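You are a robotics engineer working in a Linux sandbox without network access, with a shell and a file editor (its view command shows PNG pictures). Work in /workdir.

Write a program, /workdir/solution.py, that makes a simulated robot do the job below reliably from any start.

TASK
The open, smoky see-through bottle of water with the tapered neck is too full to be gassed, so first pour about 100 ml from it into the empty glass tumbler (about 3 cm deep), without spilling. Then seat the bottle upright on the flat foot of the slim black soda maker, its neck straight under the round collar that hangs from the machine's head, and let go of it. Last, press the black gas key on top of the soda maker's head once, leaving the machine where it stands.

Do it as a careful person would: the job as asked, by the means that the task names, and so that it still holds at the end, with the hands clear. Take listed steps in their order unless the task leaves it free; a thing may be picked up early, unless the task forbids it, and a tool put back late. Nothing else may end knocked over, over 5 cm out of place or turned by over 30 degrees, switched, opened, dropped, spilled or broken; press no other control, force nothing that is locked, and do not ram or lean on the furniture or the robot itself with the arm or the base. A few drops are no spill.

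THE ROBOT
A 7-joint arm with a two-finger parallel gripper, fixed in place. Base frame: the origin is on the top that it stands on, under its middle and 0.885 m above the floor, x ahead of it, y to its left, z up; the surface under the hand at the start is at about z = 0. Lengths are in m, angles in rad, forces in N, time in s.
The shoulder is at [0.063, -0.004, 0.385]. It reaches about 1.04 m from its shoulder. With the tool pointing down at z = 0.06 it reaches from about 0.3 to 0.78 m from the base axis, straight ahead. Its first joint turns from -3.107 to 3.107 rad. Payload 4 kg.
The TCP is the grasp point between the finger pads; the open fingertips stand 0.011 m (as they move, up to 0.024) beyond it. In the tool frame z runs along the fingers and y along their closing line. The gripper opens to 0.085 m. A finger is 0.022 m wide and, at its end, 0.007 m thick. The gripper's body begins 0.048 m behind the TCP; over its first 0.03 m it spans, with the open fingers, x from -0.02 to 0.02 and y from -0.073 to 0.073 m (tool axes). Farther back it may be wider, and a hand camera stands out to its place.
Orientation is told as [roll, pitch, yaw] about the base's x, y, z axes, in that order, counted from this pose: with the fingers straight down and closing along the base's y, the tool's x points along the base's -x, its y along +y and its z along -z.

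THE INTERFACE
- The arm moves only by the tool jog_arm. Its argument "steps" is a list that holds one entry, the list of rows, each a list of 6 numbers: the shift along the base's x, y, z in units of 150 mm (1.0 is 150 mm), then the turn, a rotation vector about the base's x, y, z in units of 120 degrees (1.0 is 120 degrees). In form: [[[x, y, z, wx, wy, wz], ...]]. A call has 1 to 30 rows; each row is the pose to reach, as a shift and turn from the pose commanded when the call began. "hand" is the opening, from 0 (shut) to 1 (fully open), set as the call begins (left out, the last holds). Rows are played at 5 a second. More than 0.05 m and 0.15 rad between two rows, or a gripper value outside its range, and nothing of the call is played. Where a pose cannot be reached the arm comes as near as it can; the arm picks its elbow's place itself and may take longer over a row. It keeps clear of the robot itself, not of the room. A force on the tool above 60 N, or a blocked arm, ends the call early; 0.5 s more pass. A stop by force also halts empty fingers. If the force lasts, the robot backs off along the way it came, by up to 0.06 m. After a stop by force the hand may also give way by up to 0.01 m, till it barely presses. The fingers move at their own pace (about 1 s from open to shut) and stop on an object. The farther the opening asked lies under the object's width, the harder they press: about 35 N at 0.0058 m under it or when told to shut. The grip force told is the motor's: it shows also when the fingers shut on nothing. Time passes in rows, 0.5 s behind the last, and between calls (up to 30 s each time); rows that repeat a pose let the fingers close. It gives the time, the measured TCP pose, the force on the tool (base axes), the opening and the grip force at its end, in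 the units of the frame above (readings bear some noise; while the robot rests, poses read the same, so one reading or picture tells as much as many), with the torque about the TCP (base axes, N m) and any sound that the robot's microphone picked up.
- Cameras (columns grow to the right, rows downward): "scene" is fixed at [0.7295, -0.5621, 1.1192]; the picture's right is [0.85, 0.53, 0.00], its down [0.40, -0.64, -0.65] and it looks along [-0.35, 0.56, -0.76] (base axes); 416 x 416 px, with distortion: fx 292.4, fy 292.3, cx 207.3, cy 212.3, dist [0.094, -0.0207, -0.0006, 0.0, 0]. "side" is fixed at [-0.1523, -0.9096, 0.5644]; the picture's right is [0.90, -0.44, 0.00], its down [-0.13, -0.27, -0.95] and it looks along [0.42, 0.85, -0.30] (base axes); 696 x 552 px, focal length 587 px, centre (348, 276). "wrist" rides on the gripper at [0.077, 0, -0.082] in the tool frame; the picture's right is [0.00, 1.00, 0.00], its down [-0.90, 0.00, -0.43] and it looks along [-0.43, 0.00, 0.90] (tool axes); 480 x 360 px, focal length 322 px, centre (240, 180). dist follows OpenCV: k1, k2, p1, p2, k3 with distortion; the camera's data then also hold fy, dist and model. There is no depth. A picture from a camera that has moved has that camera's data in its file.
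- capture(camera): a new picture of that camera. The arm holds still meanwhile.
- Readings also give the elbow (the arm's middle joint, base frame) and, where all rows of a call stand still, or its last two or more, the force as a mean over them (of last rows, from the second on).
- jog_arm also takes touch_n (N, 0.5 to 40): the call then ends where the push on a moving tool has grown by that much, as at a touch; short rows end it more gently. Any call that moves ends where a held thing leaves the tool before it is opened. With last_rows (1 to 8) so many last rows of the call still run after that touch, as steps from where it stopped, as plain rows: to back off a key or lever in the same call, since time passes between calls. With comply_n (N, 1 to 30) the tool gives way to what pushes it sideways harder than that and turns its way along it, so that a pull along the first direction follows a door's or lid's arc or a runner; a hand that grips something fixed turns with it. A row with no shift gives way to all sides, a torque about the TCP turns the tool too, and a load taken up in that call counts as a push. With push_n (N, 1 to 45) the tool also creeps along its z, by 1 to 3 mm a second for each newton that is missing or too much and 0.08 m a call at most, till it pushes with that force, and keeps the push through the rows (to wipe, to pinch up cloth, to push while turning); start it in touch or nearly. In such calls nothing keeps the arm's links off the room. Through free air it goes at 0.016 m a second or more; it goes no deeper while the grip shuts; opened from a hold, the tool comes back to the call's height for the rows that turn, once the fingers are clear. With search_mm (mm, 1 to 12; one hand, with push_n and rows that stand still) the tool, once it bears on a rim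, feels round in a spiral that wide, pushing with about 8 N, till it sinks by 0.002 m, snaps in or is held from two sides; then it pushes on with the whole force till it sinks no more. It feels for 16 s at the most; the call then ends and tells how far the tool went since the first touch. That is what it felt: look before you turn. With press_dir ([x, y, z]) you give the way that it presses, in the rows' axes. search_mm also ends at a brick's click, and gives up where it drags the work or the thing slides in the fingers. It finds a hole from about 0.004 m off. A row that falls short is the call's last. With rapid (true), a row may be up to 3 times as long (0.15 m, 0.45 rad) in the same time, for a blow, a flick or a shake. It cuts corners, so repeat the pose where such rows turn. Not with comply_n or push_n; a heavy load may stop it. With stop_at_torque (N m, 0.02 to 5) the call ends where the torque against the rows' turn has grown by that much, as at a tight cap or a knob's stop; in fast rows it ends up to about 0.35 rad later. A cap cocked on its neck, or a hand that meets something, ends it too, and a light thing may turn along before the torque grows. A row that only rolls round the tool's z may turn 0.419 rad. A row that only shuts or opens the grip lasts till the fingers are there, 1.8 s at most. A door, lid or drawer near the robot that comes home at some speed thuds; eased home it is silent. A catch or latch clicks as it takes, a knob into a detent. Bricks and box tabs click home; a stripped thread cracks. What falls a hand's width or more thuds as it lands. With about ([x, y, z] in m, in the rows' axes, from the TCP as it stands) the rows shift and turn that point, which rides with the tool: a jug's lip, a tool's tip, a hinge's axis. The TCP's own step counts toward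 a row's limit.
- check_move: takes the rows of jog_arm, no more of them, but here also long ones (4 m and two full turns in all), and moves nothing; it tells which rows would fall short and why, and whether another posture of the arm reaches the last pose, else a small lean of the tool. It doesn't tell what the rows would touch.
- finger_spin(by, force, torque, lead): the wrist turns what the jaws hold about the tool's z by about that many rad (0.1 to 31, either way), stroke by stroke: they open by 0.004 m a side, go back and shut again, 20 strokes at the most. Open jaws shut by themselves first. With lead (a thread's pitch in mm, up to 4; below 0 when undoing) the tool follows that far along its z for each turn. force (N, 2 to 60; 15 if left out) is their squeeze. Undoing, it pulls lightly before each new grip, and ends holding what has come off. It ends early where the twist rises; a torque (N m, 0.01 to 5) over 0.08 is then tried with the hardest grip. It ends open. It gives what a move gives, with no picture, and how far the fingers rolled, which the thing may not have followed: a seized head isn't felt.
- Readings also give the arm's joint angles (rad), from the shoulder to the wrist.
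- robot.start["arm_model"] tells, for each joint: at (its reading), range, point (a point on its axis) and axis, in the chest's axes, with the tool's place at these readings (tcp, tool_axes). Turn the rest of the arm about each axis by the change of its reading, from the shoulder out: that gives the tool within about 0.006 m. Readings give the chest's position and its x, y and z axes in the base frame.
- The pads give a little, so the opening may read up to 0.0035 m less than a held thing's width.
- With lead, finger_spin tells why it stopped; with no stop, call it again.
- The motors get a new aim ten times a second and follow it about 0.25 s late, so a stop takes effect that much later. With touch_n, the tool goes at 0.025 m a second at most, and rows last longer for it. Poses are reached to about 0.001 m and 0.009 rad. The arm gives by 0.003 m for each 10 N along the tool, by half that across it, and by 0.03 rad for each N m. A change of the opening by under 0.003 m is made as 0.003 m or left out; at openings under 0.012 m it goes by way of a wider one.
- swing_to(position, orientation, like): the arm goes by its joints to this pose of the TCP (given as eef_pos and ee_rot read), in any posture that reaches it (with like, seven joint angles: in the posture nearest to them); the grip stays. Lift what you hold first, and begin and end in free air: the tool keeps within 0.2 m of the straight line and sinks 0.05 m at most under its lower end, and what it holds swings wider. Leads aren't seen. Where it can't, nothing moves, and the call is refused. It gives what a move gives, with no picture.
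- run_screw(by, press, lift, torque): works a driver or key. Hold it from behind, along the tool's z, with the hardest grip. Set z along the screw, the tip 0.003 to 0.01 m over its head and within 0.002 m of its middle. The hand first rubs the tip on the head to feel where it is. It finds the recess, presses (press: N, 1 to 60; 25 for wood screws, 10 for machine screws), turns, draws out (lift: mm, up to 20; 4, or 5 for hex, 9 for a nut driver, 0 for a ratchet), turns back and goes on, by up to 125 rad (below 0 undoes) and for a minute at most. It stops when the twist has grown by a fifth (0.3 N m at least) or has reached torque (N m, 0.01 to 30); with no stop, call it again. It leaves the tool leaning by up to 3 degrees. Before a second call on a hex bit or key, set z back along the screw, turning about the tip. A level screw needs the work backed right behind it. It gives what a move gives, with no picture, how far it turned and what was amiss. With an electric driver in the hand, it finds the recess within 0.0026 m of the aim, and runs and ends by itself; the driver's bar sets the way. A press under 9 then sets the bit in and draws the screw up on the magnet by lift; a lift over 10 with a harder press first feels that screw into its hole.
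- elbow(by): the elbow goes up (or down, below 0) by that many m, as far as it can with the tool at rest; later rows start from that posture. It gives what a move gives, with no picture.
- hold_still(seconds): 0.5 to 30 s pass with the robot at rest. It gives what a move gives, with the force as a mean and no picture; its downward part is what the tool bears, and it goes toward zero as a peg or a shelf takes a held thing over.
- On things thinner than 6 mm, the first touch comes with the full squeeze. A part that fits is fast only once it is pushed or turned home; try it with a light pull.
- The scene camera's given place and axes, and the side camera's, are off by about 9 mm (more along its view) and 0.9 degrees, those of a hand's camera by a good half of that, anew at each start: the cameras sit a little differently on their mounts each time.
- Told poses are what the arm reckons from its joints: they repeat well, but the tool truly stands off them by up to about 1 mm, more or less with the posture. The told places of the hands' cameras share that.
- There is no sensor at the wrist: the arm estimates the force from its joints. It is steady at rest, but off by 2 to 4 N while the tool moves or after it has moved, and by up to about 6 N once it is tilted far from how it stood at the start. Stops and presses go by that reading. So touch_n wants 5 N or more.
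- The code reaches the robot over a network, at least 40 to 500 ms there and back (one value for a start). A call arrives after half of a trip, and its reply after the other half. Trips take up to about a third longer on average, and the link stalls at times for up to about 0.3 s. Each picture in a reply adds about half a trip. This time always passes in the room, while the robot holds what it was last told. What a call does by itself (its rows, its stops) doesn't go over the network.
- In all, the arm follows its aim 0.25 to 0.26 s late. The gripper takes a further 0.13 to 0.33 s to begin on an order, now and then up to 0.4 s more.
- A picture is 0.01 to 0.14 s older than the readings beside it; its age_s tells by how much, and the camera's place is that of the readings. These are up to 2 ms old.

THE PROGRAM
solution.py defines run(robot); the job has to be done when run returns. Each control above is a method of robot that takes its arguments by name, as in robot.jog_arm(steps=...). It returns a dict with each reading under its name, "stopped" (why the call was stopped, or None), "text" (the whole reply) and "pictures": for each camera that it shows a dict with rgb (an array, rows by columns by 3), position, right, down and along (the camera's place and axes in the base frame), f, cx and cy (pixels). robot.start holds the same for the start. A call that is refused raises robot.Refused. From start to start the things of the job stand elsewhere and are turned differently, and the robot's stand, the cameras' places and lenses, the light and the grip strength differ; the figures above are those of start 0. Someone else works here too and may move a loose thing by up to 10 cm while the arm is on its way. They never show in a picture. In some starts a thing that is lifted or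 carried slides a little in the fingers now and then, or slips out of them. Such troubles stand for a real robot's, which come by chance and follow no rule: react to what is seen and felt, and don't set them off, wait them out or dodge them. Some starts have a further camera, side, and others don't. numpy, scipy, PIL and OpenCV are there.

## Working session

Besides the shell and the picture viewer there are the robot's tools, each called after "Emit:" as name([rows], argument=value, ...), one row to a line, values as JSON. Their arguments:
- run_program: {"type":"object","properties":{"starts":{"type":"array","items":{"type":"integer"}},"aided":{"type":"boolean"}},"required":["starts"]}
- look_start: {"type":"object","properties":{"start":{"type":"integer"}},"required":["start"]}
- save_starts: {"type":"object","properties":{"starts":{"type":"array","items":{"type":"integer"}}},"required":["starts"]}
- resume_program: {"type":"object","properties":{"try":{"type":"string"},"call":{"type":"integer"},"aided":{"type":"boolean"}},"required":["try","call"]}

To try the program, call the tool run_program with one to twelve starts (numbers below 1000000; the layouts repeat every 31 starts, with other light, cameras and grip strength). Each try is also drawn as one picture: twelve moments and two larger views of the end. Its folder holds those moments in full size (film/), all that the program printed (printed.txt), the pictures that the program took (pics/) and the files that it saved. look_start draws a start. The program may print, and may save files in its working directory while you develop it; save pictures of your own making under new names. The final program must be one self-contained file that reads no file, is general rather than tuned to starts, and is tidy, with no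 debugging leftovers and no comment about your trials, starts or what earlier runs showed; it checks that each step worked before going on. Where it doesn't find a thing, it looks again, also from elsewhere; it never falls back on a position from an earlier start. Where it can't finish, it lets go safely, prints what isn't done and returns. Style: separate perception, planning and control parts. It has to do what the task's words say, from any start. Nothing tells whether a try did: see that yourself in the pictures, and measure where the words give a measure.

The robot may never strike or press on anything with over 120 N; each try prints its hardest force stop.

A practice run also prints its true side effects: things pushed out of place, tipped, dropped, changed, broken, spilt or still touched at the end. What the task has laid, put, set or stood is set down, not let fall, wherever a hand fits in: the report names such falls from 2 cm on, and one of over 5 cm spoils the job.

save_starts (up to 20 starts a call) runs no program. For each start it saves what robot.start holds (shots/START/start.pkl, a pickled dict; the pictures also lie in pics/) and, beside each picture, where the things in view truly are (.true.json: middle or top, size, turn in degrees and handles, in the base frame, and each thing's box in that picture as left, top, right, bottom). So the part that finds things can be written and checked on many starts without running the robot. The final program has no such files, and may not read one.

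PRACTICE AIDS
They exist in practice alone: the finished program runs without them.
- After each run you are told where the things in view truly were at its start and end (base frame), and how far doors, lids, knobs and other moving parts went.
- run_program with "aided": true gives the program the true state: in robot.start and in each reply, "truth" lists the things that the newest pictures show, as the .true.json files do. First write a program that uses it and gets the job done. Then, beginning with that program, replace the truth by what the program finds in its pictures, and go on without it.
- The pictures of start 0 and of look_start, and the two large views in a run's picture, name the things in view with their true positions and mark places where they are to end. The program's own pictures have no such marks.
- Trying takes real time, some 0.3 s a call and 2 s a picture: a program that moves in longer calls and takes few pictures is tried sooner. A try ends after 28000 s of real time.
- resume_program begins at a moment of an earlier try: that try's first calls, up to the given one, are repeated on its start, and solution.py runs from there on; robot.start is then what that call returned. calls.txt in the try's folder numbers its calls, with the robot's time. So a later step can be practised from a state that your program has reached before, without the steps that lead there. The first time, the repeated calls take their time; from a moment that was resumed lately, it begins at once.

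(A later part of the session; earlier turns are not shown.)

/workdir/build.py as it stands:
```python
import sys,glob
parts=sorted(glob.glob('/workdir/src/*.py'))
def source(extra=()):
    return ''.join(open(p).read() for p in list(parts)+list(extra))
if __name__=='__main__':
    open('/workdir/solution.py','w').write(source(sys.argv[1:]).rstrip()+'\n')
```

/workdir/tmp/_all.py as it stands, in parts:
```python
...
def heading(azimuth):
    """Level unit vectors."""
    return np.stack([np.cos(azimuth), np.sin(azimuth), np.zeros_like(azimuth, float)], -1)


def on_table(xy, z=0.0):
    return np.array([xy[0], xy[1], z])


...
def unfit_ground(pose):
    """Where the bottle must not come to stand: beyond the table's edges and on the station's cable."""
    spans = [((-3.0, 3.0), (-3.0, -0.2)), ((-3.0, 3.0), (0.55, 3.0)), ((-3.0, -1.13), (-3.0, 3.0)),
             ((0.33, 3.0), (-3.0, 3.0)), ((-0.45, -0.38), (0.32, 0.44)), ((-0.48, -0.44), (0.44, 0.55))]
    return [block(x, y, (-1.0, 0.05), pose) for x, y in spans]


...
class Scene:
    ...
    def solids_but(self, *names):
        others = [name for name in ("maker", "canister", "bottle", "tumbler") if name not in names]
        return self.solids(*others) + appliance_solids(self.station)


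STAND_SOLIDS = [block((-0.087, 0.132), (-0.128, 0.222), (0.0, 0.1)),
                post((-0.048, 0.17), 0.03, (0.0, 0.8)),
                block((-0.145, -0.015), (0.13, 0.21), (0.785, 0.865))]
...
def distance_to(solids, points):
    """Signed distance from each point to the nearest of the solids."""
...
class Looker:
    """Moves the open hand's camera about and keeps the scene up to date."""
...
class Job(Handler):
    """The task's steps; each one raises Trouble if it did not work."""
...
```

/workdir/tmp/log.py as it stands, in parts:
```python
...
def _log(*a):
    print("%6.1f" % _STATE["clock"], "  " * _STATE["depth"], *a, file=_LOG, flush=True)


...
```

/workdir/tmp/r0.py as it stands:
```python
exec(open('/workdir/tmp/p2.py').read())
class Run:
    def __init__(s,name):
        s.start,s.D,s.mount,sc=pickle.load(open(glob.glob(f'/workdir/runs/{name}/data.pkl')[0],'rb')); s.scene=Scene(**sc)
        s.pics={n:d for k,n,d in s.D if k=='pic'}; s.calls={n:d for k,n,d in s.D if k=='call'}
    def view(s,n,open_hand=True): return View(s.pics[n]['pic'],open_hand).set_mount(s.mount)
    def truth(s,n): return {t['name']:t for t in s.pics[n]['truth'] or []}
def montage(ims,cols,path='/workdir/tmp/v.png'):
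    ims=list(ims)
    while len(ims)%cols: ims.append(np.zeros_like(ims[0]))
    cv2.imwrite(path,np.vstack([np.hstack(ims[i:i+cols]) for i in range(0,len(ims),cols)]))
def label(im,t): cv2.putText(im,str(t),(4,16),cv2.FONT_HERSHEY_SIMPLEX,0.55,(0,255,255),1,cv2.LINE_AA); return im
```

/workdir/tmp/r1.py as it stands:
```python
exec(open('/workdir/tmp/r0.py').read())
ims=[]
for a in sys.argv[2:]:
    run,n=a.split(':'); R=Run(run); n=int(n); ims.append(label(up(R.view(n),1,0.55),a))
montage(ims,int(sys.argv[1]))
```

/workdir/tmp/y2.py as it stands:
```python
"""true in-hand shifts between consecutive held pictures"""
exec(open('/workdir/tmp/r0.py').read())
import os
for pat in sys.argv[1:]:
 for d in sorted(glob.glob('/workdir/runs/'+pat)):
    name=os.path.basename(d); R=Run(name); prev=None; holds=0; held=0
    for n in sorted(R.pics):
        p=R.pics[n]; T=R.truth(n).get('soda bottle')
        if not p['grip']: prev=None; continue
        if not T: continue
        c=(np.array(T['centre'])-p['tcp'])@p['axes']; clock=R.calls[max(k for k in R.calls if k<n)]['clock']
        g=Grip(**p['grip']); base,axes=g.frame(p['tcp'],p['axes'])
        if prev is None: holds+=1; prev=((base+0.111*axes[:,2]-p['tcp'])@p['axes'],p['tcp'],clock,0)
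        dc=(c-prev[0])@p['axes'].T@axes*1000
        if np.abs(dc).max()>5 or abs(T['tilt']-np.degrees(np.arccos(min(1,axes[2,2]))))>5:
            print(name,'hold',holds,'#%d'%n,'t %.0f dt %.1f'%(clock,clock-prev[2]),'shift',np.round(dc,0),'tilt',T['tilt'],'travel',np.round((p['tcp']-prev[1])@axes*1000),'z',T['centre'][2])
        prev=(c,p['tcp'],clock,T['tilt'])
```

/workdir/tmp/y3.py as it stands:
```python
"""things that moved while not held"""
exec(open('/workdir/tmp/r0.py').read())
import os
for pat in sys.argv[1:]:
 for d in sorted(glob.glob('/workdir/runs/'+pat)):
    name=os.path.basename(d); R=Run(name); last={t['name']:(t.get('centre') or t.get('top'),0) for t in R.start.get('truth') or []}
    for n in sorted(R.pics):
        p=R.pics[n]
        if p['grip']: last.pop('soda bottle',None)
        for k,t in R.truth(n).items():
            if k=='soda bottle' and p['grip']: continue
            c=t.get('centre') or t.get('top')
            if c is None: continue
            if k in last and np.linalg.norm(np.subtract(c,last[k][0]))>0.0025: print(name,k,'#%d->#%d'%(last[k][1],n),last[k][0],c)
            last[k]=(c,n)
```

Emit:
run_program(starts=[33,31,35,36,38,41,43,45], aided=true)

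```text
start 33: the program ran to its end; ended at 387 s after 183 calls; force stops 0; side effects: none; picture: runs/016_start33/film.png
truly, at the start (base frame, m): soda bottle middle [0.229, 0.429, 0.111], turned 1.0 degrees; tumbler middle [0.36, -0.029, 0.046], turned -174.0 degrees; soda maker stand top [0.312, 0.625, 0.016], turned 0.0 degrees; soda maker gas key middle [0.312, 0.65, 0.34], slid to -0.0 (shut 0.0, open 0.004); ice maker lid middle [0.119, 0.635, 0.407], turned to -0.0 degrees (shut 0.0, open 100.0); coffee machine lid middle [-0.254, 0.392, 0.346], turned to -0.0 degrees (shut 0.0, open 100.0); coffee machine middle [-0.255, 0.398, 0.167], turned 180.0 degrees; ice maker middle [0.04, 0.635, 0.205], turned 90.0 degrees; ice maker plug middle [-0.06, 0.297, 0.09], turned 180.0 degrees
truly, at the end (base frame, m): soda bottle middle [0.311, 0.624, 0.127], turned -35.0 degrees; tumbler middle [0.36, -0.029, 0.046], turned -174.0 degrees; ice maker lid middle [0.119, 0.635, 0.407], turned to -0.0 degrees (shut 0.0, open 100.0); soda maker bottle collar middle [0.312, 0.625, 0.269], slid to 0.0 (shut 0.0, open 0.03); coffee canister lid middle [0.422, 0.63, 0.21], turned 180.0 degrees; soda maker middle [0.316, 0.67, 0.19], turned 0.0 degrees
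truly, parts that move: soda maker gas key slides from 0 (shut) to 4 (open) mm: -0 at the start, -0 to 4 on the way, -0 at the end; ice maker lid turns from 0 (shut) to 100 (open) degrees: -0 at the start, -0 to -0 on the way, -0 at the end; coffee machine lid turns from 0 (shut) to 100 (open) degrees: -0 at the start, -0 to -0 on the way, -0 at the end; soda maker bottle collar slides from 0 (shut) to 30 (open) mm: 0 at the start, 0 to 0 on the way, 0 at the end

start 31: the program ran to its end; ended at 432 s after 221 calls; force stops 0; side effects: none; picture: runs/016_start31/film.png
truly, at the start (base frame, m): soda bottle middle [0.334, -0.013, 0.111], turned -90.0 degrees; tumbler middle [0.215, -0.318, 0.046], turned 178.0 degrees; soda maker stand top [0.733, 0.151, 0.016], turned -45.0 degrees; soda maker gas key middle [0.751, 0.168, 0.34], slid to -0.0 (shut 0.0, open 0.004)
truly, at the end (base frame, m): soda bottle middle [0.734, 0.151, 0.127], turned -154.0 degrees; tumbler middle [0.215, -0.318, 0.046], turned 178.0 degrees; soda maker gas key middle [0.751, 0.168, 0.34], slid to -0.0 (shut 0.0, open 0.004); ice maker lid middle [0.603, 0.295, 0.407], turned to -0.0 degrees (shut 0.0, open 100.0); soda maker bottle collar middle [0.733, 0.151, 0.269], slid to 0.0 (shut 0.0, open 0.03); coffee canister lid middle [0.815, 0.076, 0.21], turned 135.0 degrees; soda maker middle [0.768, 0.18, 0.19], turned -45.0 degrees; ice maker ice key middle [0.421, 0.407, 0.416], slid to -0.0 (shut 0.0, open 0.004); coffee canister middle [0.815, 0.076, 0.1], turned 135.0 degrees; ice maker middle [0.548, 0.35, 0.205], turned 45.0 degrees
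truly, parts that move: soda maker gas key slides from 0 (shut) to 4 (open) mm: -0 at the start, -0 to 4 on the way, -0 at the end; ice maker lid turns from 0 (shut) to 100 (open) degrees: -0 at the start, -0 to -0 on the way, -0 at the end; ice maker ice key slides from 0 (shut) to 4 (open) mm: -0 at the start, -0 to -0 on the way, -0 at the end; coffee machine lid turns from 0 (shut) to 100 (open) degrees: -0 at the start, -0 to -0 on the way, -0 at the end; soda maker bottle collar slides from 0 (shut) to 30 (open) mm: 0 at the start, 0 to 0 on the way, 0 at the end

start 35: the program ran to its end; ended at 351 s after 189 calls; force stops 0; side effects: none; picture: runs/016_start35/film.png
truly, at the start (base frame, m): soda bottle middle [0.334, -0.03, 0.111], turned -77.0 degrees; tumbler middle [0.144, -0.199, 0.046], turned 89.0 degrees; soda maker stand top [0.733, 0.151, 0.016], turned -45.0 degrees; soda maker gas key middle [0.751, 0.168, 0.34], slid to -0.0 (shut 0.0, open 0.004); ice maker lid middle [0.603, 0.295, 0.407], turned to -0.0 degrees (shut 0.0, open 100.0); ice maker ice key middle [0.421, 0.407, 0.416], slid to -0.0 (shut 0.0, open 0.004)
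truly, at the end (base frame, m): soda bottle middle [0.734, 0.151, 0.127], turned -111.0 degrees; tumbler middle [0.144, -0.199, 0.046], turned 89.0 degrees; soda maker stand top [0.733, 0.151, 0.016], turned -45.0 degrees; soda maker gas key middle [0.751, 0.168, 0.34], slid to -0.0 (shut 0.0, open 0.004); ice maker lid middle [0.603, 0.295, 0.407], turned to -0.0 degrees (shut 0.0, open 100.0); soda maker bottle collar middle [0.733, 0.151, 0.269], slid to 0.0 (shut 0.0, open 0.03); coffee canister lid middle [0.815, 0.076, 0.21], turned 135.0 degrees; soda maker middle [0.768, 0.18, 0.19], turned -45.0 degrees; ice maker ice key middle [0.421, 0.407, 0.416], slid to -0.0 (shut 0.0, open 0.004)
truly, parts that move: soda maker gas key slides from 0 (shut) to 4 (open) mm: -0 at the start, -0 to 4 on the way, -0 at the end; ice maker lid turns from 0 (shut) to 100 (open) degrees: -0 at the start, -0 to -0 on the way, -0 at the end; ice maker ice key slides from 0 (shut) to 4 (open) mm: -0 at the start, -0 to -0 on the way, -0 at the end; coffee machine lid turns from 0 (shut) to 100 (open) degrees: -0 at the start, -0 to -0 on the way, -0 at the end; soda maker bottle collar slides from 0 (shut) to 30 (open) mm: 0 at the start, 0 to 0 on the way, 0 at the end

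start 36: the program ran to its end; ended at 300 s after 154 calls; force stops 0; side effects: none; picture: runs/016_start36/film.png
truly, at the start (base frame, m): soda bottle middle [0.516, -0.02, 0.111], turned -29.0 degrees; tumbler middle [0.272, 0.287, 0.046], turned -51.0 degrees; soda maker stand top [0.775, 0.038, 0.016], turned -90.0 degrees; soda maker gas key middle [0.8, 0.038, 0.34], slid to -0.0 (shut 0.0, open 0.004); ice maker ice key middle [0.735, 0.44, 0.416], slid to -0.0 (shut 0.0, open 0.004); coffee machine lid middle [0.542, 0.605, 0.346], turned to -0.0 degrees (shut 0.0, open 100.0); ice maker lid middle [0.785, 0.232, 0.407], turned to -0.0 degrees (shut 0.0, open 100.0); ice maker plug middle [0.447, 0.41, 0.09], turned 90.0 degrees
truly, at the end (base frame, m): soda bottle middle [0.775, 0.038, 0.127], turned -49.0 degrees; tumbler middle [0.272, 0.287, 0.046], turned -51.0 degrees; ice maker lid middle [0.785, 0.232, 0.407], turned to -0.0 degrees (shut 0.0, open 100.0); soda maker bottle collar middle [0.775, 0.038, 0.269], slid to 0.0 (shut 0.0, open 0.03); coffee canister lid middle [0.78, -0.072, 0.21], turned 90.0 degrees; soda maker middle [0.82, 0.035, 0.19], turned -90.0 degrees; ice maker ice key middle [0.735, 0.44, 0.416], slid to -0.0 (shut 0.0, open 0.004)
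truly, parts that move: soda maker gas key slides from 0 (shut) to 4 (open) mm: -0 at the start, -0 to 4 on the way, -0 at the end; ice maker ice key slides from 0 (shut) to 4 (open) mm: -0 at the start, -0 to -0 on the way, -0 at the end; coffee machine lid turns from 0 (shut) to 100 (open) degrees: -0 at the start, -0 to -0 on the way, -0 at the end; ice maker lid turns from 0 (shut) to 100 (open) degrees: -0 at the start, -0 to -0 on the way, -0 at the end; soda maker bottle collar slides from 0 (shut) to 30 (open) mm: 0 at the start, 0 to 0 on the way, 0 at the end

start 38: the program ran to its end; ended at 337 s after 172 calls; force stops 0; side effects: none; picture: runs/016_start38/film.png
truly, at the start (base frame, m): soda bottle middle [0.148, 0.391, 0.111], turned 165.0 degrees; tumbler middle [0.206, 0.255, 0.046], turned 65.0 degrees; soda maker stand top [0.486, 0.54, 0.016], turned -45.0 degrees; soda maker gas key middle [0.503, 0.557, 0.34], slid to -0.0 (shut 0.0, open 0.004)
truly, at the end (base frame, m): soda bottle middle [0.487, 0.539, 0.127], turned 62.0 degrees; tumbler middle [0.206, 0.255, 0.046], turned 65.0 degrees; soda maker stand top [0.486, 0.54, 0.016], turned -45.0 degrees; soda maker gas key middle [0.503, 0.557, 0.34], slid to -0.0 (shut 0.0, open 0.004); ice maker lid middle [0.356, 0.684, 0.407], turned to -0.0 degrees (shut 0.0, open 100.0); soda maker bottle collar middle [0.486, 0.54, 0.269], slid to 0.0 (shut 0.0, open 0.03); coffee canister lid middle [0.567, 0.465, 0.21], turned 135.0 degrees; soda maker middle [0.52, 0.569, 0.19], turned -45.0 degrees; ice maker ice key middle [0.173, 0.795, 0.416], slid to -0.0 (shut 0.0, open 0.004)
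truly, parts that move: soda maker gas key slides from 0 (shut) to 4 (open) mm: -0 at the start, -0 to 4 on the way, -0 at the end; ice maker lid turns from 0 (shut) to 100 (open) degrees: -0 at the start, -0 to -0 on the way, -0 at the end; soda maker bottle collar slides from 0 (shut) to 30 (open) mm: 0 at the start, 0 to 0 on the way, 0 at the end; ice maker ice key slides from 0 (shut) to 4 (open) mm: -0 at the start, -0 to -0 on the way, -0 at the end

start 41: the program ran to its end; ended at 380 s after 170 calls; force stops 0; side effects: none; picture: runs/016_start41/film.png
truly, at the start (base frame, m): soda bottle middle [0.559, 0.35, 0.111], turned 55.0 degrees; tumbler middle [0.24, 0.266, 0.046], turned 172.0 degrees; soda maker stand top [0.556, 0.54, 0.016], turned -45.0 degrees; soda maker gas key middle [0.574, 0.557, 0.34], slid to -0.0 (shut 0.0, open 0.004)
truly, at the end (base frame, m): soda bottle middle [0.557, 0.539, 0.127], turned 23.0 degrees; tumbler middle [0.24, 0.266, 0.046], turned 172.0 degrees; soda maker gas key middle [0.574, 0.557, 0.34], slid to -0.0 (shut 0.0, open 0.004); ice maker lid middle [0.427, 0.684, 0.407], turned to -0.0 degrees (shut 0.0, open 100.0); soda maker bottle collar middle [0.557, 0.54, 0.269], slid to 0.0 (shut 0.0, open 0.03); coffee canister lid middle [0.638, 0.465, 0.21], turned 135.0 degrees; soda maker middle [0.591, 0.569, 0.19], turned -45.0 degrees; ice maker ice key middle [0.244, 0.795, 0.416], slid to -0.0 (shut 0.0, open 0.004)
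truly, parts that move: soda maker gas key slides from 0 (shut) to 4 (open) mm: -0 at the start, -0 to 4 on the way, -0 at the end; ice maker lid turns from 0 (shut) to 100 (open) degrees: -0 at the start, -0 to -0 on the way, -0 at the end; ice maker ice key slides from 0 (shut) to 4 (open) mm: -0 at the start, -0 to -0 on the way, -0 at the end; soda maker bottle collar slides from 0 (shut) to 30 (open) mm: 0 at the start, 0 to 0 on the way, 0 at the end

start 43: the program ran to its end; ended at 247 s after 115 calls; force stops 0; side effects: none; picture: runs/016_start43/film.png
truly, at the start (base frame, m): soda bottle middle [0.39, 0.267, 0.111], turned 129.0 degrees; tumbler middle [0.192, 0.194, 0.046], turned 152.0 degrees; soda maker stand top [0.592, 0.575, 0.016], turned -45.0 degrees; soda maker gas key middle [0.61, 0.593, 0.34], slid to -0.0 (shut 0.0, open 0.004)
truly, at the end (base frame, m): soda bottle middle [0.593, 0.574, 0.127], turned 75.0 degrees; tumbler middle [0.192, 0.194, 0.046], turned 152.0 degrees; ice maker lid middle [0.462, 0.719, 0.407], turned to -0.0 degrees (shut 0.0, open 100.0); soda maker bottle collar middle [0.592, 0.575, 0.269], slid to 0.0 (shut 0.0, open 0.03); coffee canister lid middle [0.673, 0.501, 0.21], turned 135.0 degrees; soda maker middle [0.626, 0.604, 0.19], turned -45.0 degrees; coffee canister middle [0.673, 0.501, 0.1], turned 135.0 degrees; ice maker ice key middle [0.279, 0.831, 0.416], slid to -0.0 (shut 0.0, open 0.004); ice maker middle [0.407, 0.774, 0.205], turned 45.0 degrees
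truly, parts that move: soda maker gas key slides from 0 (shut) to 4 (open) mm: -0 at the start, -0 to 4 on the way, -0 at the end; ice maker lid turns from 0 (shut) to 100 (open) degrees: -0 at the start, -0 to -0 on the way, -0 at the end; ice maker ice key slides from 0 (shut) to 4 (open) mm: -0 at the start, -0 to -0 on the way, -0 at the end; soda maker bottle collar slides from 0 (shut) to 30 (open) mm: 0 at the start, 0 to 0 on the way, 0 at the end

start 45: the program ran to its end; ended at 305 s after 143 calls; force stops 0; side effects: none; picture: runs/016_start45/film.png
truly, at the start (base frame, m): soda bottle middle [0.294, 0.519, 0.111], turned -104.0 degrees; tumbler middle [0.205, 0.187, 0.046], turned 43.0 degrees; soda maker stand top [0.592, 0.646, 0.016], turned -45.0 degrees; soda maker gas key middle [0.61, 0.663, 0.34], slid to -0.0 (shut 0.0, open 0.004)
truly, at the end (base frame, m): soda bottle middle [0.593, 0.648, 0.127], turned -180.0 degrees; tumbler middle [0.205, 0.187, 0.046], turned 43.0 degrees; ice maker lid middle [0.462, 0.79, 0.407], turned to -0.0 degrees (shut 0.0, open 100.0); soda maker bottle collar middle [0.592, 0.646, 0.269], slid to 0.0 (shut 0.0, open 0.03); coffee canister lid middle [0.673, 0.571, 0.21], turned 135.0 degrees; soda maker middle [0.626, 0.675, 0.19], turned -45.0 degrees; ice maker ice key middle [0.279, 0.902, 0.416], slid to -0.0 (shut 0.0, open 0.004); coffee canister middle [0.673, 0.571, 0.1], turned 135.0 degrees
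truly, parts that move: soda maker gas key slides from 0 (shut) to 4 (open) mm: -0 at the start, -0 to 4 on the way, -0 at the end; ice maker lid turns from 0 (shut) to 100 (open) degrees: -0 at the start, -0 to -0 on the way, -0 at the end; soda maker bottle collar slides from 0 (shut) to 30 (open) mm: 0 at the start, 0 to 0 on the way, 0 at the end; ice maker ice key slides from 0 (shut) to 4 (open) mm: -0 at the start, -0 to -0 on the way, -0 at the end
```

```bash
cd /workdir && python tmp/B.py '016*' 2>&1 | cut -c1-230; python tmp/y2.py '016*'; python tmp/y3.py '016*'
```

```text
== 016_start31  end  431.6 
    203.5  #105 shift [ 3.4 -1.1] -0.9deg 0.54 
    301.0  #150 shift [  1.9 -14.9] 0.5deg 0.91 
    329.0  #168 shift [-1.4 -3.3] -0.3deg 0.95 
    329.0 ! check_grip Setback the bottle slid in the fingers
   levels [0.1178, 0.0897] poured [114] in hand [[76, 117]] grasps 5 swings 27 bottle err max 2.3 held min 0.54 seat off 1.0 maker err 1.5
== 016_start33  end  387.2 
    111.5  #53 shift [ 1.3 -2.5] -3.4deg 0.96 
    224.3  #102 shift [ 1.  -0.3] 2.5deg 0.51 ERR [3.3 0.  5.2] -1deg
    224.3  #103 shift [ 1.1 -0.4] 2.3deg 0.52 ERR [3.3 0.2 5.1] -1deg
    269.4  #124 shift [ -0.6 -14.9] 1.3deg 0.86 
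   levels [0.118, 0.0917] poured [107] in hand [[65, 119]] grasps 3 swings 19 bottle err max 2.6 held min 0.52 seat off 1.4 maker err 1.2
== 016_start35  end  350.6 
   levels [0.1177, 0.0913] poured [107] in hand [[80, 112]] grasps 3 swings 33 bottle err max 1.9 held min 0.59 seat off 1.0 maker err 1.2
== 016_start36  end  300.3 
   levels [0.1172, 0.0917] poured [104] in hand [[84, 105]] grasps 3 swings 26 bottle err max 2.6 held min 0.64 seat off 0.0 maker err 0.3
== 016_start38  end  337.4 
     66.6  #31 shift [  2.3 -15.8] 0.1deg 0.83 
     76.0  #37 shift [2.6 0.8] 0.8deg 0.90 
     91.8  #47 shift [ 0.3 -4.6] -3.0deg 0.87 
    91.8 ! check_grip Setback the bottle slid in the fingers
    229.6  #114 shift [ 1.4 -3.4] -4.8deg 0.54 
   levels [0.1177, 0.0909] poured [109] in hand [[75, 102]] grasps 4 swings 29 bottle err max 1.1 held min 0.55 seat off 1.4 maker err 1.6
== 016_start41  end  379.6 
     52.0  #23 bottle NOT located s0.42 [0.559, 0.35, 0.111]
     70.7  #32 bottle err 8.5 s0.74
     72.8  #34 bottle NOT located s0.18 [0.559, 0.35, 0.111]
    72.8 ! grasp Setback the bottle is not where it was
     75.7  #36 bottle err 6.6 fs
     82.2  #38 bottle err 3.2 fs
    155.8  #74 shift [ 2.6 -0. ] -0.4deg 0.94 
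   levels [0.1175, 0.0913] poured [107] in hand [[71, 111]] grasps 5 swings 31 bottle err max 8.5 held min 0.63 seat off 1.4 maker err 0.7
== 016_start43  end  246.6 
   levels [0.118, 0.0943] poured [96] in hand [[71, 96]] grasps 2 swings 19 bottle err max 2.6 held min 0.66 seat off 1.4 maker err 0.8
== 016_start45  end  304.4 
   levels [0.1183, 0.0922] poured [106] in hand [[76, 106]] grasps 3 swings 20 bottle err max 2.0 held min 0.59 seat off 2.2 maker err 1.8
016_start31 hold 4 #150 t 301 dt 3.9 shift [  1.   0. -16.] tilt 0 travel [38. -0.  1.] z 0.111
016_start33 hold 2 #102 t 224 dt 6.9 shift [-2. -0. -7.] tilt 3 travel [-0.  1.  5.] z 0.121
016_start33 hold 3 #124 t 269 dt 0.0 shift [  1.   1. -16.] tilt 0 travel [0. 0. 0.] z 0.111
016_start38 hold 1 #31 t 67 dt 0.0 shift [  4.  -0. -16.] tilt 0 travel [0. 0. 0.] z 0.111
016_start38 hold 1 #47 t 92 dt 4.0 shift [-0. -0. -5.] tilt 2 travel [-23.  63.  -0.] z 0.121
```

```bash
cd /workdir && cat > tmp/fault.py <<'EOF'


# ---- dev fault injection
_F = dict(blind=False)
_find1, _pour1, _seat1, _carry1, _check1, _slide1 = Job.find, Job.pour, Job.seat, Job.carry, Looker.check_tumbler, Job.slide_in


def _moved(job, name, rng, radius):
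    sc = job.scene
    for _ in range(200):
        xy = getattr(sc, name) + rng.uniform(0.03, 0.1) * heading(rng.uniform(0, 7))[:2]
        if distance_to(sc.solids_but(name) + STAND_SOLIDS + unfit_ground(sc.station), on_table(xy, 0.01)) > radius:
            _log("FAULT", name, getattr(sc, name), "believed at", xy)
            setattr(sc, name, xy)
            return


def _find(self):
    _find1(self)
    _F["rng"] = np.random.default_rng(int(abs(self.driver.robot.start["eef_pos"][0]) * 1e5))
    _moved(self, "bottle", _F["rng"], 0.06)
    _moved(self, "tumbler", _F["rng"], 0.06)


def _seat(self):
    if not _F.get("seat"):
        _F["seat"] = True
        _moved(self, "bottle", _F["rng"], 0.06)
    return _seat1(self)


def _slide(self, azimuth, runs):
    if not _F.get("slide"):
        _F["slide"] = True
        runs = list(runs[:-1]) + [0.012]
        _log("FAULT short seat")
    return _slide1(self, azimuth, runs)


Job.find, Job.seat, Job.slide_in = _find, _seat, _slide
EOF
python build.py tmp/log.py tmp/fault.py
```

```text
(no output)
```

Emit:
run_program(starts=[46,47,48,49,50], aided=true)

```text
start 46: the program ran to its end; ended at 406 s after 206 calls; force stops 0; side effects: none; picture: runs/017_start46/film.png
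truly, at the start (base frame, m): soda bottle middle [0.415, -0.029, 0.111], turned 19.0 degrees; tumbler middle [0.227, -0.248, 0.046], turned 99.0 degrees; soda maker stand top [0.733, 0.151, 0.016], turned -45.0 degrees; soda maker gas key middle [0.751, 0.168, 0.34], slid to -0.0 (shut 0.0, open 0.004); ice maker ice key middle [0.421, 0.407, 0.416], slid to -0.0 (shut 0.0, open 0.004); ice maker lid middle [0.603, 0.295, 0.407], turned to -0.0 degrees (shut 0.0, open 100.0); coffee machine lid middle [0.168, 0.387, 0.346], turned to -0.0 degrees (shut 0.0, open 100.0); ice maker middle [0.548, 0.35, 0.205], turned 45.0 degrees; soda maker bottle collar middle [0.733, 0.151, 0.269], slid to 0.0 (shut 0.0, open 0.03)
truly, at the end (base frame, m): soda bottle middle [0.733, 0.15, 0.127], turned -34.0 degrees; tumbler middle [0.227, -0.248, 0.046], turned 99.0 degrees; soda maker stand top [0.733, 0.151, 0.016], turned -45.0 degrees; soda maker gas key middle [0.751, 0.168, 0.34], slid to -0.0 (shut 0.0, open 0.004); ice maker lid middle [0.603, 0.295, 0.407], turned to -0.0 degrees (shut 0.0, open 100.0); soda maker bottle collar middle [0.733, 0.151, 0.269], slid to 0.0001 (shut 0.0, open 0.03); coffee canister lid middle [0.815, 0.076, 0.21], turned 135.0 degrees; soda maker middle [0.768, 0.18, 0.19], turned -45.0 degrees; ice maker ice key middle [0.421, 0.407, 0.416], slid to -0.0 (shut 0.0, open 0.004)
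truly, parts that move: soda maker gas key slides from 0 (shut) to 4 (open) mm: -0 at the start, -0 to 4 on the way, -0 at the end; ice maker ice key slides from 0 (shut) to 4 (open) mm: -0 at the start, -0 to -0 on the way, -0 at the end; ice maker lid turns from 0 (shut) to 100 (open) degrees: -0 at the start, -0 to -0 on the way, -0 at the end; coffee machine lid turns from 0 (shut) to 100 (open) degrees: -0 at the start, -0 to -0 on the way, -0 at the end; soda maker bottle collar slides from 0 (shut) to 30 (open) mm: 0 at the start, 0 to 0.1 on the way, 0.1 at the end

start 47: the program ran to its end; ended at 400 s after 196 calls; force stops 0; side effects: glass was pushed out of place; picture: runs/017_start47/film.png
truly, at the start (base frame, m): soda bottle middle [0.438, 0.359, 0.111], turned 105.0 degrees; tumbler middle [0.368, -0.035, 0.046], turned -164.0 degrees; soda maker stand top [0.312, 0.625, 0.016], turned 0.0 degrees; soda maker gas key middle [0.312, 0.65, 0.34], slid to -0.0 (shut 0.0, open 0.004); ice maker ice key middle [-0.09, 0.585, 0.416], slid to -0.0 (shut 0.0, open 0.004); ice maker lid middle [0.119, 0.635, 0.407], turned to -0.0 degrees (shut 0.0, open 100.0); coffee machine lid middle [-0.254, 0.392, 0.346], turned to -0.0 degrees (shut 0.0, open 100.0); ice maker middle [0.04, 0.635, 0.205], turned 90.0 degrees; soda maker bottle collar middle [0.312, 0.625, 0.269], slid to 0.0 (shut 0.0, open 0.03); ice maker plug middle [-0.06, 0.297, 0.09], turned 180.0 degrees; coffee machine middle [-0.255, 0.398, 0.167], turned 180.0 degrees
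truly, at the end (base frame, m): soda bottle middle [0.313, 0.627, 0.127], turned 70.0 degrees; tumbler middle [0.36, -0.149, 0.046], turned -155.0 degrees; soda maker gas key middle [0.312, 0.65, 0.34], slid to -0.0 (shut 0.0, open 0.004); ice maker lid middle [0.119, 0.635, 0.407], turned to -0.0 degrees (shut 0.0, open 100.0); soda maker bottle collar middle [0.312, 0.625, 0.269], slid to 0.0001 (shut 0.0, open 0.03); coffee canister lid middle [0.422, 0.63, 0.21], turned 180.0 degrees; soda maker middle [0.316, 0.67, 0.19], turned 0.0 degrees; ice maker ice key middle [-0.09, 0.585, 0.416], slid to -0.0 (shut 0.0, open 0.004)
truly, parts that move: soda maker gas key slides from 0 (shut) to 4 (open) mm: -0 at the start, -0 to 4 on the way, -0 at the end; ice maker ice key slides from 0 (shut) to 4 (open) mm: -0 at the start, -0 to -0 on the way, -0 at the end; ice maker lid turns from 0 (shut) to 100 (open) degrees: -0 at the start, -0 to -0 on the way, -0 at the end; coffee machine lid turns from 0 (shut) to 100 (open) degrees: -0 at the start, -0 to -0 on the way, -0 at the end; soda maker bottle collar slides from 0 (shut) to 30 (open) mm: 0 at the start, 0 to 0.1 on the way, 0.1 at the end

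start 48: the program ran to its end; ended at 334 s after 167 calls; force stops 0; side effects: none; picture: runs/017_start48/film.png
truly, at the start (base frame, m): soda bottle middle [0.441, 0.217, 0.111], turned -110.0 degrees; tumbler middle [0.231, 0.131, 0.046], turned -20.0 degrees; soda maker stand top [0.556, 0.54, 0.016], turned -45.0 degrees; soda maker gas key middle [0.574, 0.557, 0.34], slid to -0.0 (shut 0.0, open 0.004); ice maker lid middle [0.427, 0.684, 0.407], turned to -0.0 degrees (shut 0.0, open 100.0)
truly, at the end (base frame, m): soda bottle middle [0.556, 0.54, 0.127], turned -161.0 degrees; tumbler middle [0.231, 0.131, 0.046], turned -20.0 degrees; ice maker lid middle [0.427, 0.684, 0.407], turned to -0.0 degrees (shut 0.0, open 100.0); soda maker bottle collar middle [0.557, 0.54, 0.269], slid to 0.0001 (shut 0.0, open 0.03); coffee canister lid middle [0.638, 0.465, 0.21], turned 135.0 degrees; soda maker middle [0.591, 0.569, 0.19], turned -45.0 degrees; ice maker ice key middle [0.244, 0.795, 0.416], slid to -0.0 (shut 0.0, open 0.004)
truly, parts that move: soda maker gas key slides from 0 (shut) to 4 (open) mm: -0 at the start, -0 to 4 on the way, -0 at the end; ice maker lid turns from 0 (shut) to 100 (open) degrees: -0 at the start, -0 to -0 on the way, -0 at the end; ice maker ice key slides from 0 (shut) to 4 (open) mm: -0 at the start, -0 to -0 on the way, -0 at the end; soda maker bottle collar slides from 0 (shut) to 30 (open) mm: 0 at the start, 0 to 0.1 on the way, 0.1 at the end

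start 49: the program ran to its end; ended at 406 s after 207 calls; force stops 0; side effects: none; picture: runs/017_start49/film.png
truly, at the start (base frame, m): soda bottle middle [0.433, 0.354, 0.111], turned 70.0 degrees; tumbler middle [0.247, 0.175, 0.046], turned -162.0 degrees; soda maker stand top [0.556, 0.54, 0.016], turned -45.0 degrees; soda maker gas key middle [0.574, 0.557, 0.34], slid to -0.0 (shut 0.0, open 0.004)
truly, at the end (base frame, m): soda bottle middle [0.555, 0.539, 0.127], turned 26.0 degrees; tumbler middle [0.247, 0.175, 0.046], turned -162.0 degrees; soda maker gas key middle [0.574, 0.557, 0.34], slid to -0.0 (shut 0.0, open 0.004); ice maker lid middle [0.427, 0.684, 0.407], turned to -0.0 degrees (shut 0.0, open 100.0); soda maker bottle collar middle [0.557, 0.54, 0.269], slid to 0.0001 (shut 0.0, open 0.03); coffee canister lid middle [0.638, 0.465, 0.21], turned 135.0 degrees; soda maker middle [0.591, 0.569, 0.19], turned -45.0 degrees; coffee canister middle [0.638, 0.465, 0.1], turned 135.0 degrees
truly, parts that move: soda maker gas key slides from 0 (shut) to 4 (open) mm: -0 at the start, -0 to 4 on the way, -0 at the end; ice maker lid turns from 0 (shut) to 100 (open) degrees: -0 at the start, -0 to -0 on the way, -0 at the end; soda maker bottle collar slides from 0 (shut) to 30 (open) mm: 0 at the start, 0 to 0.1 on the way, 0.1 at the end; ice maker ice key slides from 0 (shut) to 4 (open) mm: -0 at the start, -0 to -0 on the way, -0 at the end

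start 50: the program ran to its end; ended at 535 s after 256 calls; force stops 0; side effects: glass was pushed out of place; picture: runs/017_start50/film.png
truly, at the start (base frame, m): soda bottle middle [0.509, 0.196, 0.111], turned -172.0 degrees; tumbler middle [0.35, -0.006, 0.046], turned 123.0 degrees; soda maker stand top [0.412, 0.625, 0.016], turned 0.0 degrees; soda maker gas key middle [0.412, 0.65, 0.34], slid to -0.0 (shut 0.0, open 0.004)
truly, at the end (base frame, m): soda bottle middle [0.411, 0.624, 0.127], turned -158.0 degrees; tumbler middle [0.354, -0.119, 0.046], turned 118.0 degrees; ice maker lid middle [0.219, 0.635, 0.407], turned to -0.0 degrees (shut 0.0, open 100.0); soda maker bottle collar middle [0.412, 0.625, 0.269], slid to 0.0 (shut 0.0, open 0.03); coffee canister lid middle [0.522, 0.63, 0.21], turned 180.0 degrees; soda maker middle [0.416, 0.67, 0.19], turned 0.0 degrees; ice maker ice key middle [0.01, 0.585, 0.416], slid to -0.0 (shut 0.0, open 0.004)
truly, parts that move: soda maker gas key slides from 0 (shut) to 4 (open) mm: -0 at the start, -0 to 4 on the way, -0 at the end; ice maker lid turns from 0 (shut) to 100 (open) degrees: -0 at the start, -0 to -0 on the way, -0 at the end; soda maker bottle collar slides from 0 (shut) to 30 (open) mm: 0 at the start, 0 to 0 on the way, 0 at the end; ice maker ice key slides from 0 (shut) to 4 (open) mm: -0 at the start, -0 to -0 on the way, -0 at the end; coffee machine lid turns from 0 (shut) to 100 (open) degrees: -0 at the start, -0 to -0 on the way, -0 at the end
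```

```bash
cd /workdir && python tmp/B.py '017*' 2>&1 | cut -c1-200; python tmp/y3.py '017*'; grep FAULT runs/017*/log.txt | cut -c1-150
```

```text
== 017_start46  end  406.2 
     52.5  #23 bottle NOT located s0.22 [0.415, -0.029, 0.111]
    99.9 < rim_missing [0.2745, -0.2354] [0.3332, -0.3453, 0.0152] <(3, 3)> = True cpu 0.0
    99.9 ! check_grip Setback the tumbler is not in its place
    109.2 < rim_missing [0.2745, -0.2354] [0.334, -0.3446, 0.0] <(3, 3)> = True cpu 0.0
    114.1 < locate_tumbler = False cpu 0.0
    145.5  #78 shift [ -1.4 -15.4] -0.8deg 0.87 
    145.5 ! check_grip Setback the bottle slid in the fingers
    267.0  #130 bottle NOT located s0.14 [0.341, -0.281, 0.111]
    269.6  #132 bottle NOT located s0.10 [0.341, -0.281, 0.111]
   levels [0.1174, 0.0913] poured [106] in hand [[65, 107]] grasps 5 swings 35 bottle err max 1.6 held min 0.57 seat off 1.0 maker err 1.0
== 017_start47  end  399.5 
     51.3  #22 bottle NOT located s0.27 [0.438, 0.359, 0.111]
     53.6  #24 bottle NOT located s0.32 [0.438, 0.359, 0.111]
     56.1  #26 bottle err 3.2 fs
    101.4 < rim_missing [0.4369, 0.0078] [0.3164, 0.0082, 0.0152] <(3, 3)> = True cpu 0.0
    101.4 ! check_grip Setback the tumbler is not in its place
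    110.9 < rim_missing [0.4369, 0.0078] [0.3185, 0.0088, 0.0] <(3, 3)> = True cpu 0.0
    116.0 < locate_tumbler = False cpu 0.0
    184.9  #92 shift [ 2.7 -0. ] 0.6deg 0.56 
    263.1  #123 bottle NOT located s0.21 [0.275, -0.063, 0.111]
    265.6  #125 bottle NOT located s0.26 [0.275, -0.063, 0.111]
    357.2  #175 bottle err 3.7 fs
   #53 tumbler moved [0.368, -0.035, 0.046] [0.372, -0.039, 0.048]
   #58 tumbler moved [0.372, -0.039, 0.048] [0.36, -0.147, 0.046]
   #61 tumbler moved [0.36, -0.147, 0.046] [0.36, -0.149, 0.046]
   levels [0.1184, 0.0932] poured [103] in hand [[79, 103]] grasps 4 swings 33 bottle err max 3.7 held min 0.56 seat off 2.2 maker err 1.7
== 017_start48  end  333.5 
    65.1 < rim_missing [0.2748, 0.1966] [0.44, 0.2171, 0.0] <(3, 3)> = True cpu 0.0
    70.6 < locate_tumbler = False cpu 0.0
    206.5  #99 bottle NOT located s0.16 [0.342, 0.177, 0.111]
    209.1  #101 bottle NOT located s0.20 [0.342, 0.177, 0.111]
   levels [0.118, 0.0936] poured [99] in hand [[66, 100]] grasps 4 swings 29 bottle err max 1.7 held min 0.58 seat off 0.0 maker err 1.6
== 017_start49  end  405.6 
     54.4  #25 bottle NOT located s0.10 [0.433, 0.354, 0.111]
     56.6  #27 bottle NOT located s0.18 [0.433, 0.354, 0.111]
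     79.1  #42 shift [ 3.  -0.9] 0.1deg 0.81 
    89.1 < rim_missing [0.2627, 0.0973] [0.3478, 0.1831, 0.0156] <(3, 3)> = True cpu 0.0
    89.1 ! check_grip Setback the tumbler is not in its place
    99.0 < rim_missing [0.2627, 0.0973] [0.3469, 0.181, 0.0] <(3, 3)> = True cpu 0.0
    104.2 < locate_tumbler = False cpu 0.0
    177.1  #95 shift [ 3.2 -0.5] 0.0deg 0.78 
    247.4  #123 shift [ 0.3 -4.8] -2.3deg 0.53 
    274.5  #136 bottle NOT located s0.24 [0.364, 0.188, 0.111]
    277.7  #138 bottle NOT located s0.14 [0.364, 0.188, 0.111]
    320.6  #163 shift [ 2.9 -2.2] 0.4deg 0.76 
    334.1  #171 shift [0.1 0.6] 1.5deg 0.70 ERR [ 3.4  0.6 -0.8] 1deg
    378.1  #195 bottle err 3.5 fs
   levels [0.1178, 0.0938] poured [98] in hand [[68, 94]] grasps 5 swings 39 bottle err max 3.5 held min 0.53 seat off 2.2 maker err 1.1
== 017_start50  end  535.4 
     63.1  #27 bottle NOT located s0.25 [0.509, 0.196, 0.111]
     65.9  #29 bottle NOT located s0.18 [0.509, 0.196, 0.111]
    110.5 < rim_missing [0.2869, 0.0671] [0.402, 0.0373, 0.0] <(3, 3)> = True cpu 0.0
    116.3 < locate_tumbler = False cpu 0.0
    120.0 < locate_tumbler = False cpu 0.0
    120.0  survey again
    222.5  #107 shift [ -4.4 -16.2] -0.2deg 0.78 
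    273.9  #133 shift [ 2.7 -1.8] -1.6deg 0.58 
    372.9  #170 bottle NOT located s0.22 [0.473, -0.135, 0.111]
    375.7  #172 bottle NOT located s0.30 [0.473, -0.135, 0.111]
   #50 tumbler moved [0.35, -0.006, 0.046] [0.347, -0.01, 0.048]
   #55 tumbler moved [0.347, -0.01, 0.048] [0.354, -0.118, 0.046]
   #58 tumbler moved [0.354, -0.118, 0.046] [0.354, -0.119, 0.046]
   levels [0.1174, 0.0925] poured [101] in hand [[54, 103]] grasps 5 swings 62 bottle err max 1.6 held min 0.57 seat off 1.4 maker err 0.8
017_start47 tumbler #51->#53 [0.368, -0.035, 0.046] [0.372, -0.039, 0.048]
017_start47 tumbler #53->#58 [0.372, -0.039, 0.048] [0.36, -0.147, 0.046]
017_start50 tumbler #48->#50 [0.35, -0.006, 0.046] [0.347, -0.01, 0.048]
017_start50 tumbler #50->#55 [0.347, -0.01, 0.048] [0.354, -0.118, 0.046]
runs/017_start46/log.txt:  40.7    FAULT bottle [ 0.4158 -0.0286] believed at [ 0.3689 -0.0757]
runs/017_start46/log.txt:  40.7    FAULT tumbler [ 0.2261 -0.2488] believed at [ 0.2745 -0.2354]
runs/017_start46/log.txt: 241.8    FAULT bottle [ 0.3395 -0.2807] believed at [ 0.4096 -0.3177]
runs/017_start46/log.txt: 330.6      FAULT short seat
runs/017_start47/log.txt:  38.3    FAULT bottle [0.4386 0.36  ] believed at [0.3991 0.4311]
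runs/017_start47/log.txt:  38.3    FAULT tumbler [ 0.3677 -0.0354] believed at [0.4369 0.0078]
runs/017_start47/log.txt: 234.1    FAULT bottle [ 0.274  -0.0631] believed at [ 0.2275 -0.0731]
runs/017_start47/log.txt: 328.1      FAULT short seat
runs/017_start48/log.txt:  40.8    FAULT bottle [0.441  0.2179] believed at [0.4257 0.2617]
runs/017_start48/log.txt:  40.8    FAULT tumbler [0.2313 0.1297] believed at [0.2748 0.1966]
runs/017_start48/log.txt: 193.2    FAULT bottle [0.3406 0.1779] believed at [0.3919 0.2214]
runs/017_start48/log.txt: 254.0      FAULT short seat
runs/017_start49/log.txt:  38.0    FAULT bottle [0.4322 0.3544] believed at [0.5081 0.3349]
runs/017_start49/log.txt:  38.0    FAULT tumbler [0.2456 0.1745] believed at [0.2627 0.0973]
runs/017_start49/log.txt: 261.4    FAULT bottle [0.3618 0.1873] believed at [0.4072 0.189 ]
runs/017_start49/log.txt: 326.0      FAULT short seat
runs/017_start50/log.txt:  44.3    FAULT bottle [0.5087 0.1968] believed at [0.4668 0.1063]
runs/017_start50/log.txt:  44.3    FAULT tumbler [ 0.35   -0.0067] believed at [0.2869 0.0671]
runs/017_start50/log.txt: 345.3    FAULT bottle [ 0.473  -0.1334] believed at [ 0.4297 -0.2114]
runs/017_start50/log.txt: 457.8      FAULT short seat
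```

```bash
cd /workdir && awk '$1>=60 && $1<=116' runs/017_start47/log.txt | grep "line_up\|rows\|picture\|rim_\|Setback" | cut -c1-175 | tail -32; echo;  awk '$1>=75 && $1<=116' runs/017_start50/log.txt | grep "line_up\|rows\|picture\|rim_\|Setback\|> carry" | cut -c1-175 | tail -22; python tmp/r1.py 3 017_start47:49 017_start47:51 017_start47:53 017_start50:46 017_start50:48 017_start50:50
```

```text
  78.1              < rim_missing  [0.4369, 0.0078] [0.3749, 0.2907, 0.0151] <(3, 3)>  = False cpu 0.0
  81.7          . #40 rows 7  tcp [0.344, 0.2422, 0.1152] F [2.9, 2.5, -3.5] op 0.0744  gf 34 
  81.7              . #41 picture wrist  soda bottle [0.343, 0.246, 0.126] 1 tumbler [0.368, -0.035, 0.046] 
  81.7              < rim_missing  [0.4369, 0.0078] [0.3435, 0.2459, 0.0152] <(3, 3)>  = False cpu 0.0
  84.9          . #42 rows 6  tcp [0.3213, 0.1983, 0.1149] F [1.5, 2.3, -4.6] op 0.0744  gf 35 
  84.9              . #43 picture wrist  soda bottle [0.32, 0.203, 0.126]  tumbler [0.368, -0.035, 0.046] 
  84.9              < rim_missing  [0.4369, 0.0078] [0.3205, 0.2008, 0.0149] <(3, 3)>  = False cpu 0.0
  88.4          . #44 rows 6  tcp [0.3057, 0.1583, 0.1148] F [2.3, 1.9, -4.1] op 0.0744  gf 34 
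  88.4              . #45 picture wrist  soda bottle [0.305, 0.163, 0.126]  tumbler [0.368, -0.035, 0.046] 
  88.4              < rim_missing  [0.4369, 0.0078] [0.305, 0.1614, 0.0148] <(3, 3)>  = False cpu 0.0
  91.7          . #46 rows 6  tcp [0.2924, 0.1196, 0.1155] F [3.6, 4.0, -3.9] op 0.0744  gf 34 
  91.7              . #47 picture wrist  soda bottle [0.292, 0.124, 0.127]  tumbler [0.368, -0.035, 0.046] 
  91.7              < rim_missing  [0.4369, 0.0078] [0.2918, 0.1224, 0.0155] <(3, 3)>  = False cpu 0.0
  94.8          . #48 rows 5  tcp [0.2856, 0.0793, 0.1145] F [2.5, 0.0, -4.9] op 0.0744  gf 35 
  94.8              . #49 picture wrist  soda bottle [0.285, 0.083, 0.126]  tumbler [0.368, -0.035, 0.046] 
  94.8              < rim_missing  [0.4369, 0.0078] [0.285, 0.0821, 0.0145] <(3, 3)>  = False cpu 0.0
  97.8          . #50 rows 5  tcp [0.2871, 0.0435, 0.1148] F [2.9, 2.8, -5.5] op 0.0744  gf 34 
  97.8              . #51 picture wrist  soda bottle [0.286, 0.048, 0.126] 1 tumbler [0.368, -0.035, 0.046] 
  97.8              < rim_missing  [0.4369, 0.0078] [0.2873, 0.0465, 0.0148] <(3, 3)>  = False cpu 0.0
 101.4          . #52 rows 8  tcp [0.3159, 0.0049, 0.1152] F [-0.9, 1.0, -3.6] op 0.0744  gf 34 
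 101.4              . #53 picture wrist  soda bottle [0.317, 0.009, 0.126] 1 tumbler [0.372, -0.039, 0.048] 4
 101.4              < rim_missing  [0.4369, 0.0078] [0.3164, 0.0082, 0.0152] <(3, 3)>  = True cpu 0.0
 101.4          ! check_grip Setback the tumbler is not in its place
 101.4        ! carry Setback the tumbler is not in its place
 104.3            . #54 rows 4 {'touch_n': 8.0} tcp [0.3164, 0.0051, 0.1049] F [1.4, 1.0, -3.4] op 0.0744  gf 35 
 106.3            . #55 rows 14 {'touch_n': 6.0} tcp [0.3164, 0.0054, 0.1017] F [2.9, 1.2, -0.9] op 0.0744 STOP stopped in row 7: the force on the tool changed by as much as w
 107.6          . #56 rows 1 {'hand': 1.0} tcp [0.3163, 0.0063, 0.1022] F [3.5, 2.5, 2.4] op 0.0853  gf 0 
 110.9          . #57 rows 13  tcp [0.2977, -0.1016, 0.1021] F [2.8, 6.0, 8.8] op 0.0853  gf 0 
 110.9          . #58 picture wrist  soda bottle [0.319, 0.01, 0.111]  tumbler [0.36, -0.147, 0.046] 
 110.9          < rim_missing  [0.4369, 0.0078] [0.3185, 0.0088, 0.0] <(3, 3)>  = True cpu 0.0
 113.8            . #59 rows 10  tcp [0.2967, -0.1034, 0.248] F [3.8, -0.8, -1.4] op 0.0853  gf 0 
 116.0                . #61 picture wrist  soda bottle [0.319, 0.01, 0.111]  tumbler [0.36, -0.149, 0.046] 

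  86.8          . #41 rows 2  tcp [0.5094, 0.1921, 0.1141] F [0.1, -1.9, -5.3] op 0.0749  gf 34 
  86.8              . #42 picture wrist  soda bottle [0.509, 0.196, 0.126] 1 tumbler [0.35, -0.006, 0.046] 
  86.8              < rim_missing  [0.2869, 0.0671] [0.5088, 0.1958, 0.0141] <(3, 3)>  = False cpu 0.0
  90.3          . #43 rows 6  tcp [0.4831, 0.1522, 0.1157] F [2.0, -0.6, -4.1] op 0.0749  gf 33 
  90.3              . #44 picture wrist  soda bottle [0.482, 0.156, 0.127]  tumbler [0.35, -0.006, 0.046] 
  90.3              < rim_missing  [0.2869, 0.0671] [0.4826, 0.1546, 0.0157] <(3, 3)>  = False cpu 0.0
  93.9          . #45 rows 6  tcp [0.4559, 0.1121, 0.1153] F [0.2, 0.0, -5.5] op 0.0749  gf 34 
  93.9              . #46 picture wrist  soda bottle [0.456, 0.116, 0.127]  tumbler [0.35, -0.006, 0.046] 
  93.9              < rim_missing  [0.2869, 0.0671] [0.4553, 0.1154, 0.0153] <(3, 3)>  = False cpu 0.0
  97.2          . #47 rows 6  tcp [0.4295, 0.0729, 0.1148] F [0.8, 0.4, -4.4] op 0.0749  gf 34 
  97.2              . #48 picture wrist  soda bottle [0.429, 0.077, 0.126]  tumbler [0.35, -0.006, 0.046] 
  97.2              < rim_missing  [0.2869, 0.0671] [0.429, 0.0762, 0.0148] <(3, 3)>  = False cpu 0.0
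 100.6          . #49 rows 6  tcp [0.4034, 0.0337, 0.1149] F [3.4, 0.9, -3.2] op 0.0749  gf 33 
 100.6              . #50 picture wrist  soda bottle [0.403, 0.037, 0.126]  tumbler [0.347, -0.01, 0.048] 4
 100.6              < rim_missing  [0.2869, 0.0671] [0.4031, 0.0368, 0.0149] <(3, 3)>  = False cpu 0.0
 103.8            . #51 rows 4 {'touch_n': 8.0} tcp [0.4037, 0.034, 0.1047] F [0.1, -0.6, -2.2] op 0.0749  gf 34 
 105.9            . #52 rows 14 {'touch_n': 6.0} tcp [0.4033, 0.0335, 0.1017] F [-1.2, -1.4, -0.8] op 0.0749 STOP stopped in row 7: the force on the tool changed by as much as
 107.2          . #53 rows 1 {'hand': 1.0} tcp [0.4035, 0.0341, 0.102] F [-0.8, 1.0, 4.0] op 0.0851  gf 0 
 110.5          . #54 rows 13  tcp [0.4197, -0.0745, 0.1021] F [-1.2, 4.5, 7.9] op 0.0851  gf 0 
 110.5          . #55 picture wrist  soda bottle [0.402, 0.037, 0.111]  tumbler [0.354, -0.118, 0.046] 
 110.5          < rim_missing  [0.2869, 0.0671] [0.402, 0.0373, 0.0] <(3, 3)>  = True cpu 0.0
 113.7            . #56 rows 10  tcp [0.4193, -0.077, 0.2472] F [0.3, -1.9, 0.0] op 0.0851  gf 0 
```

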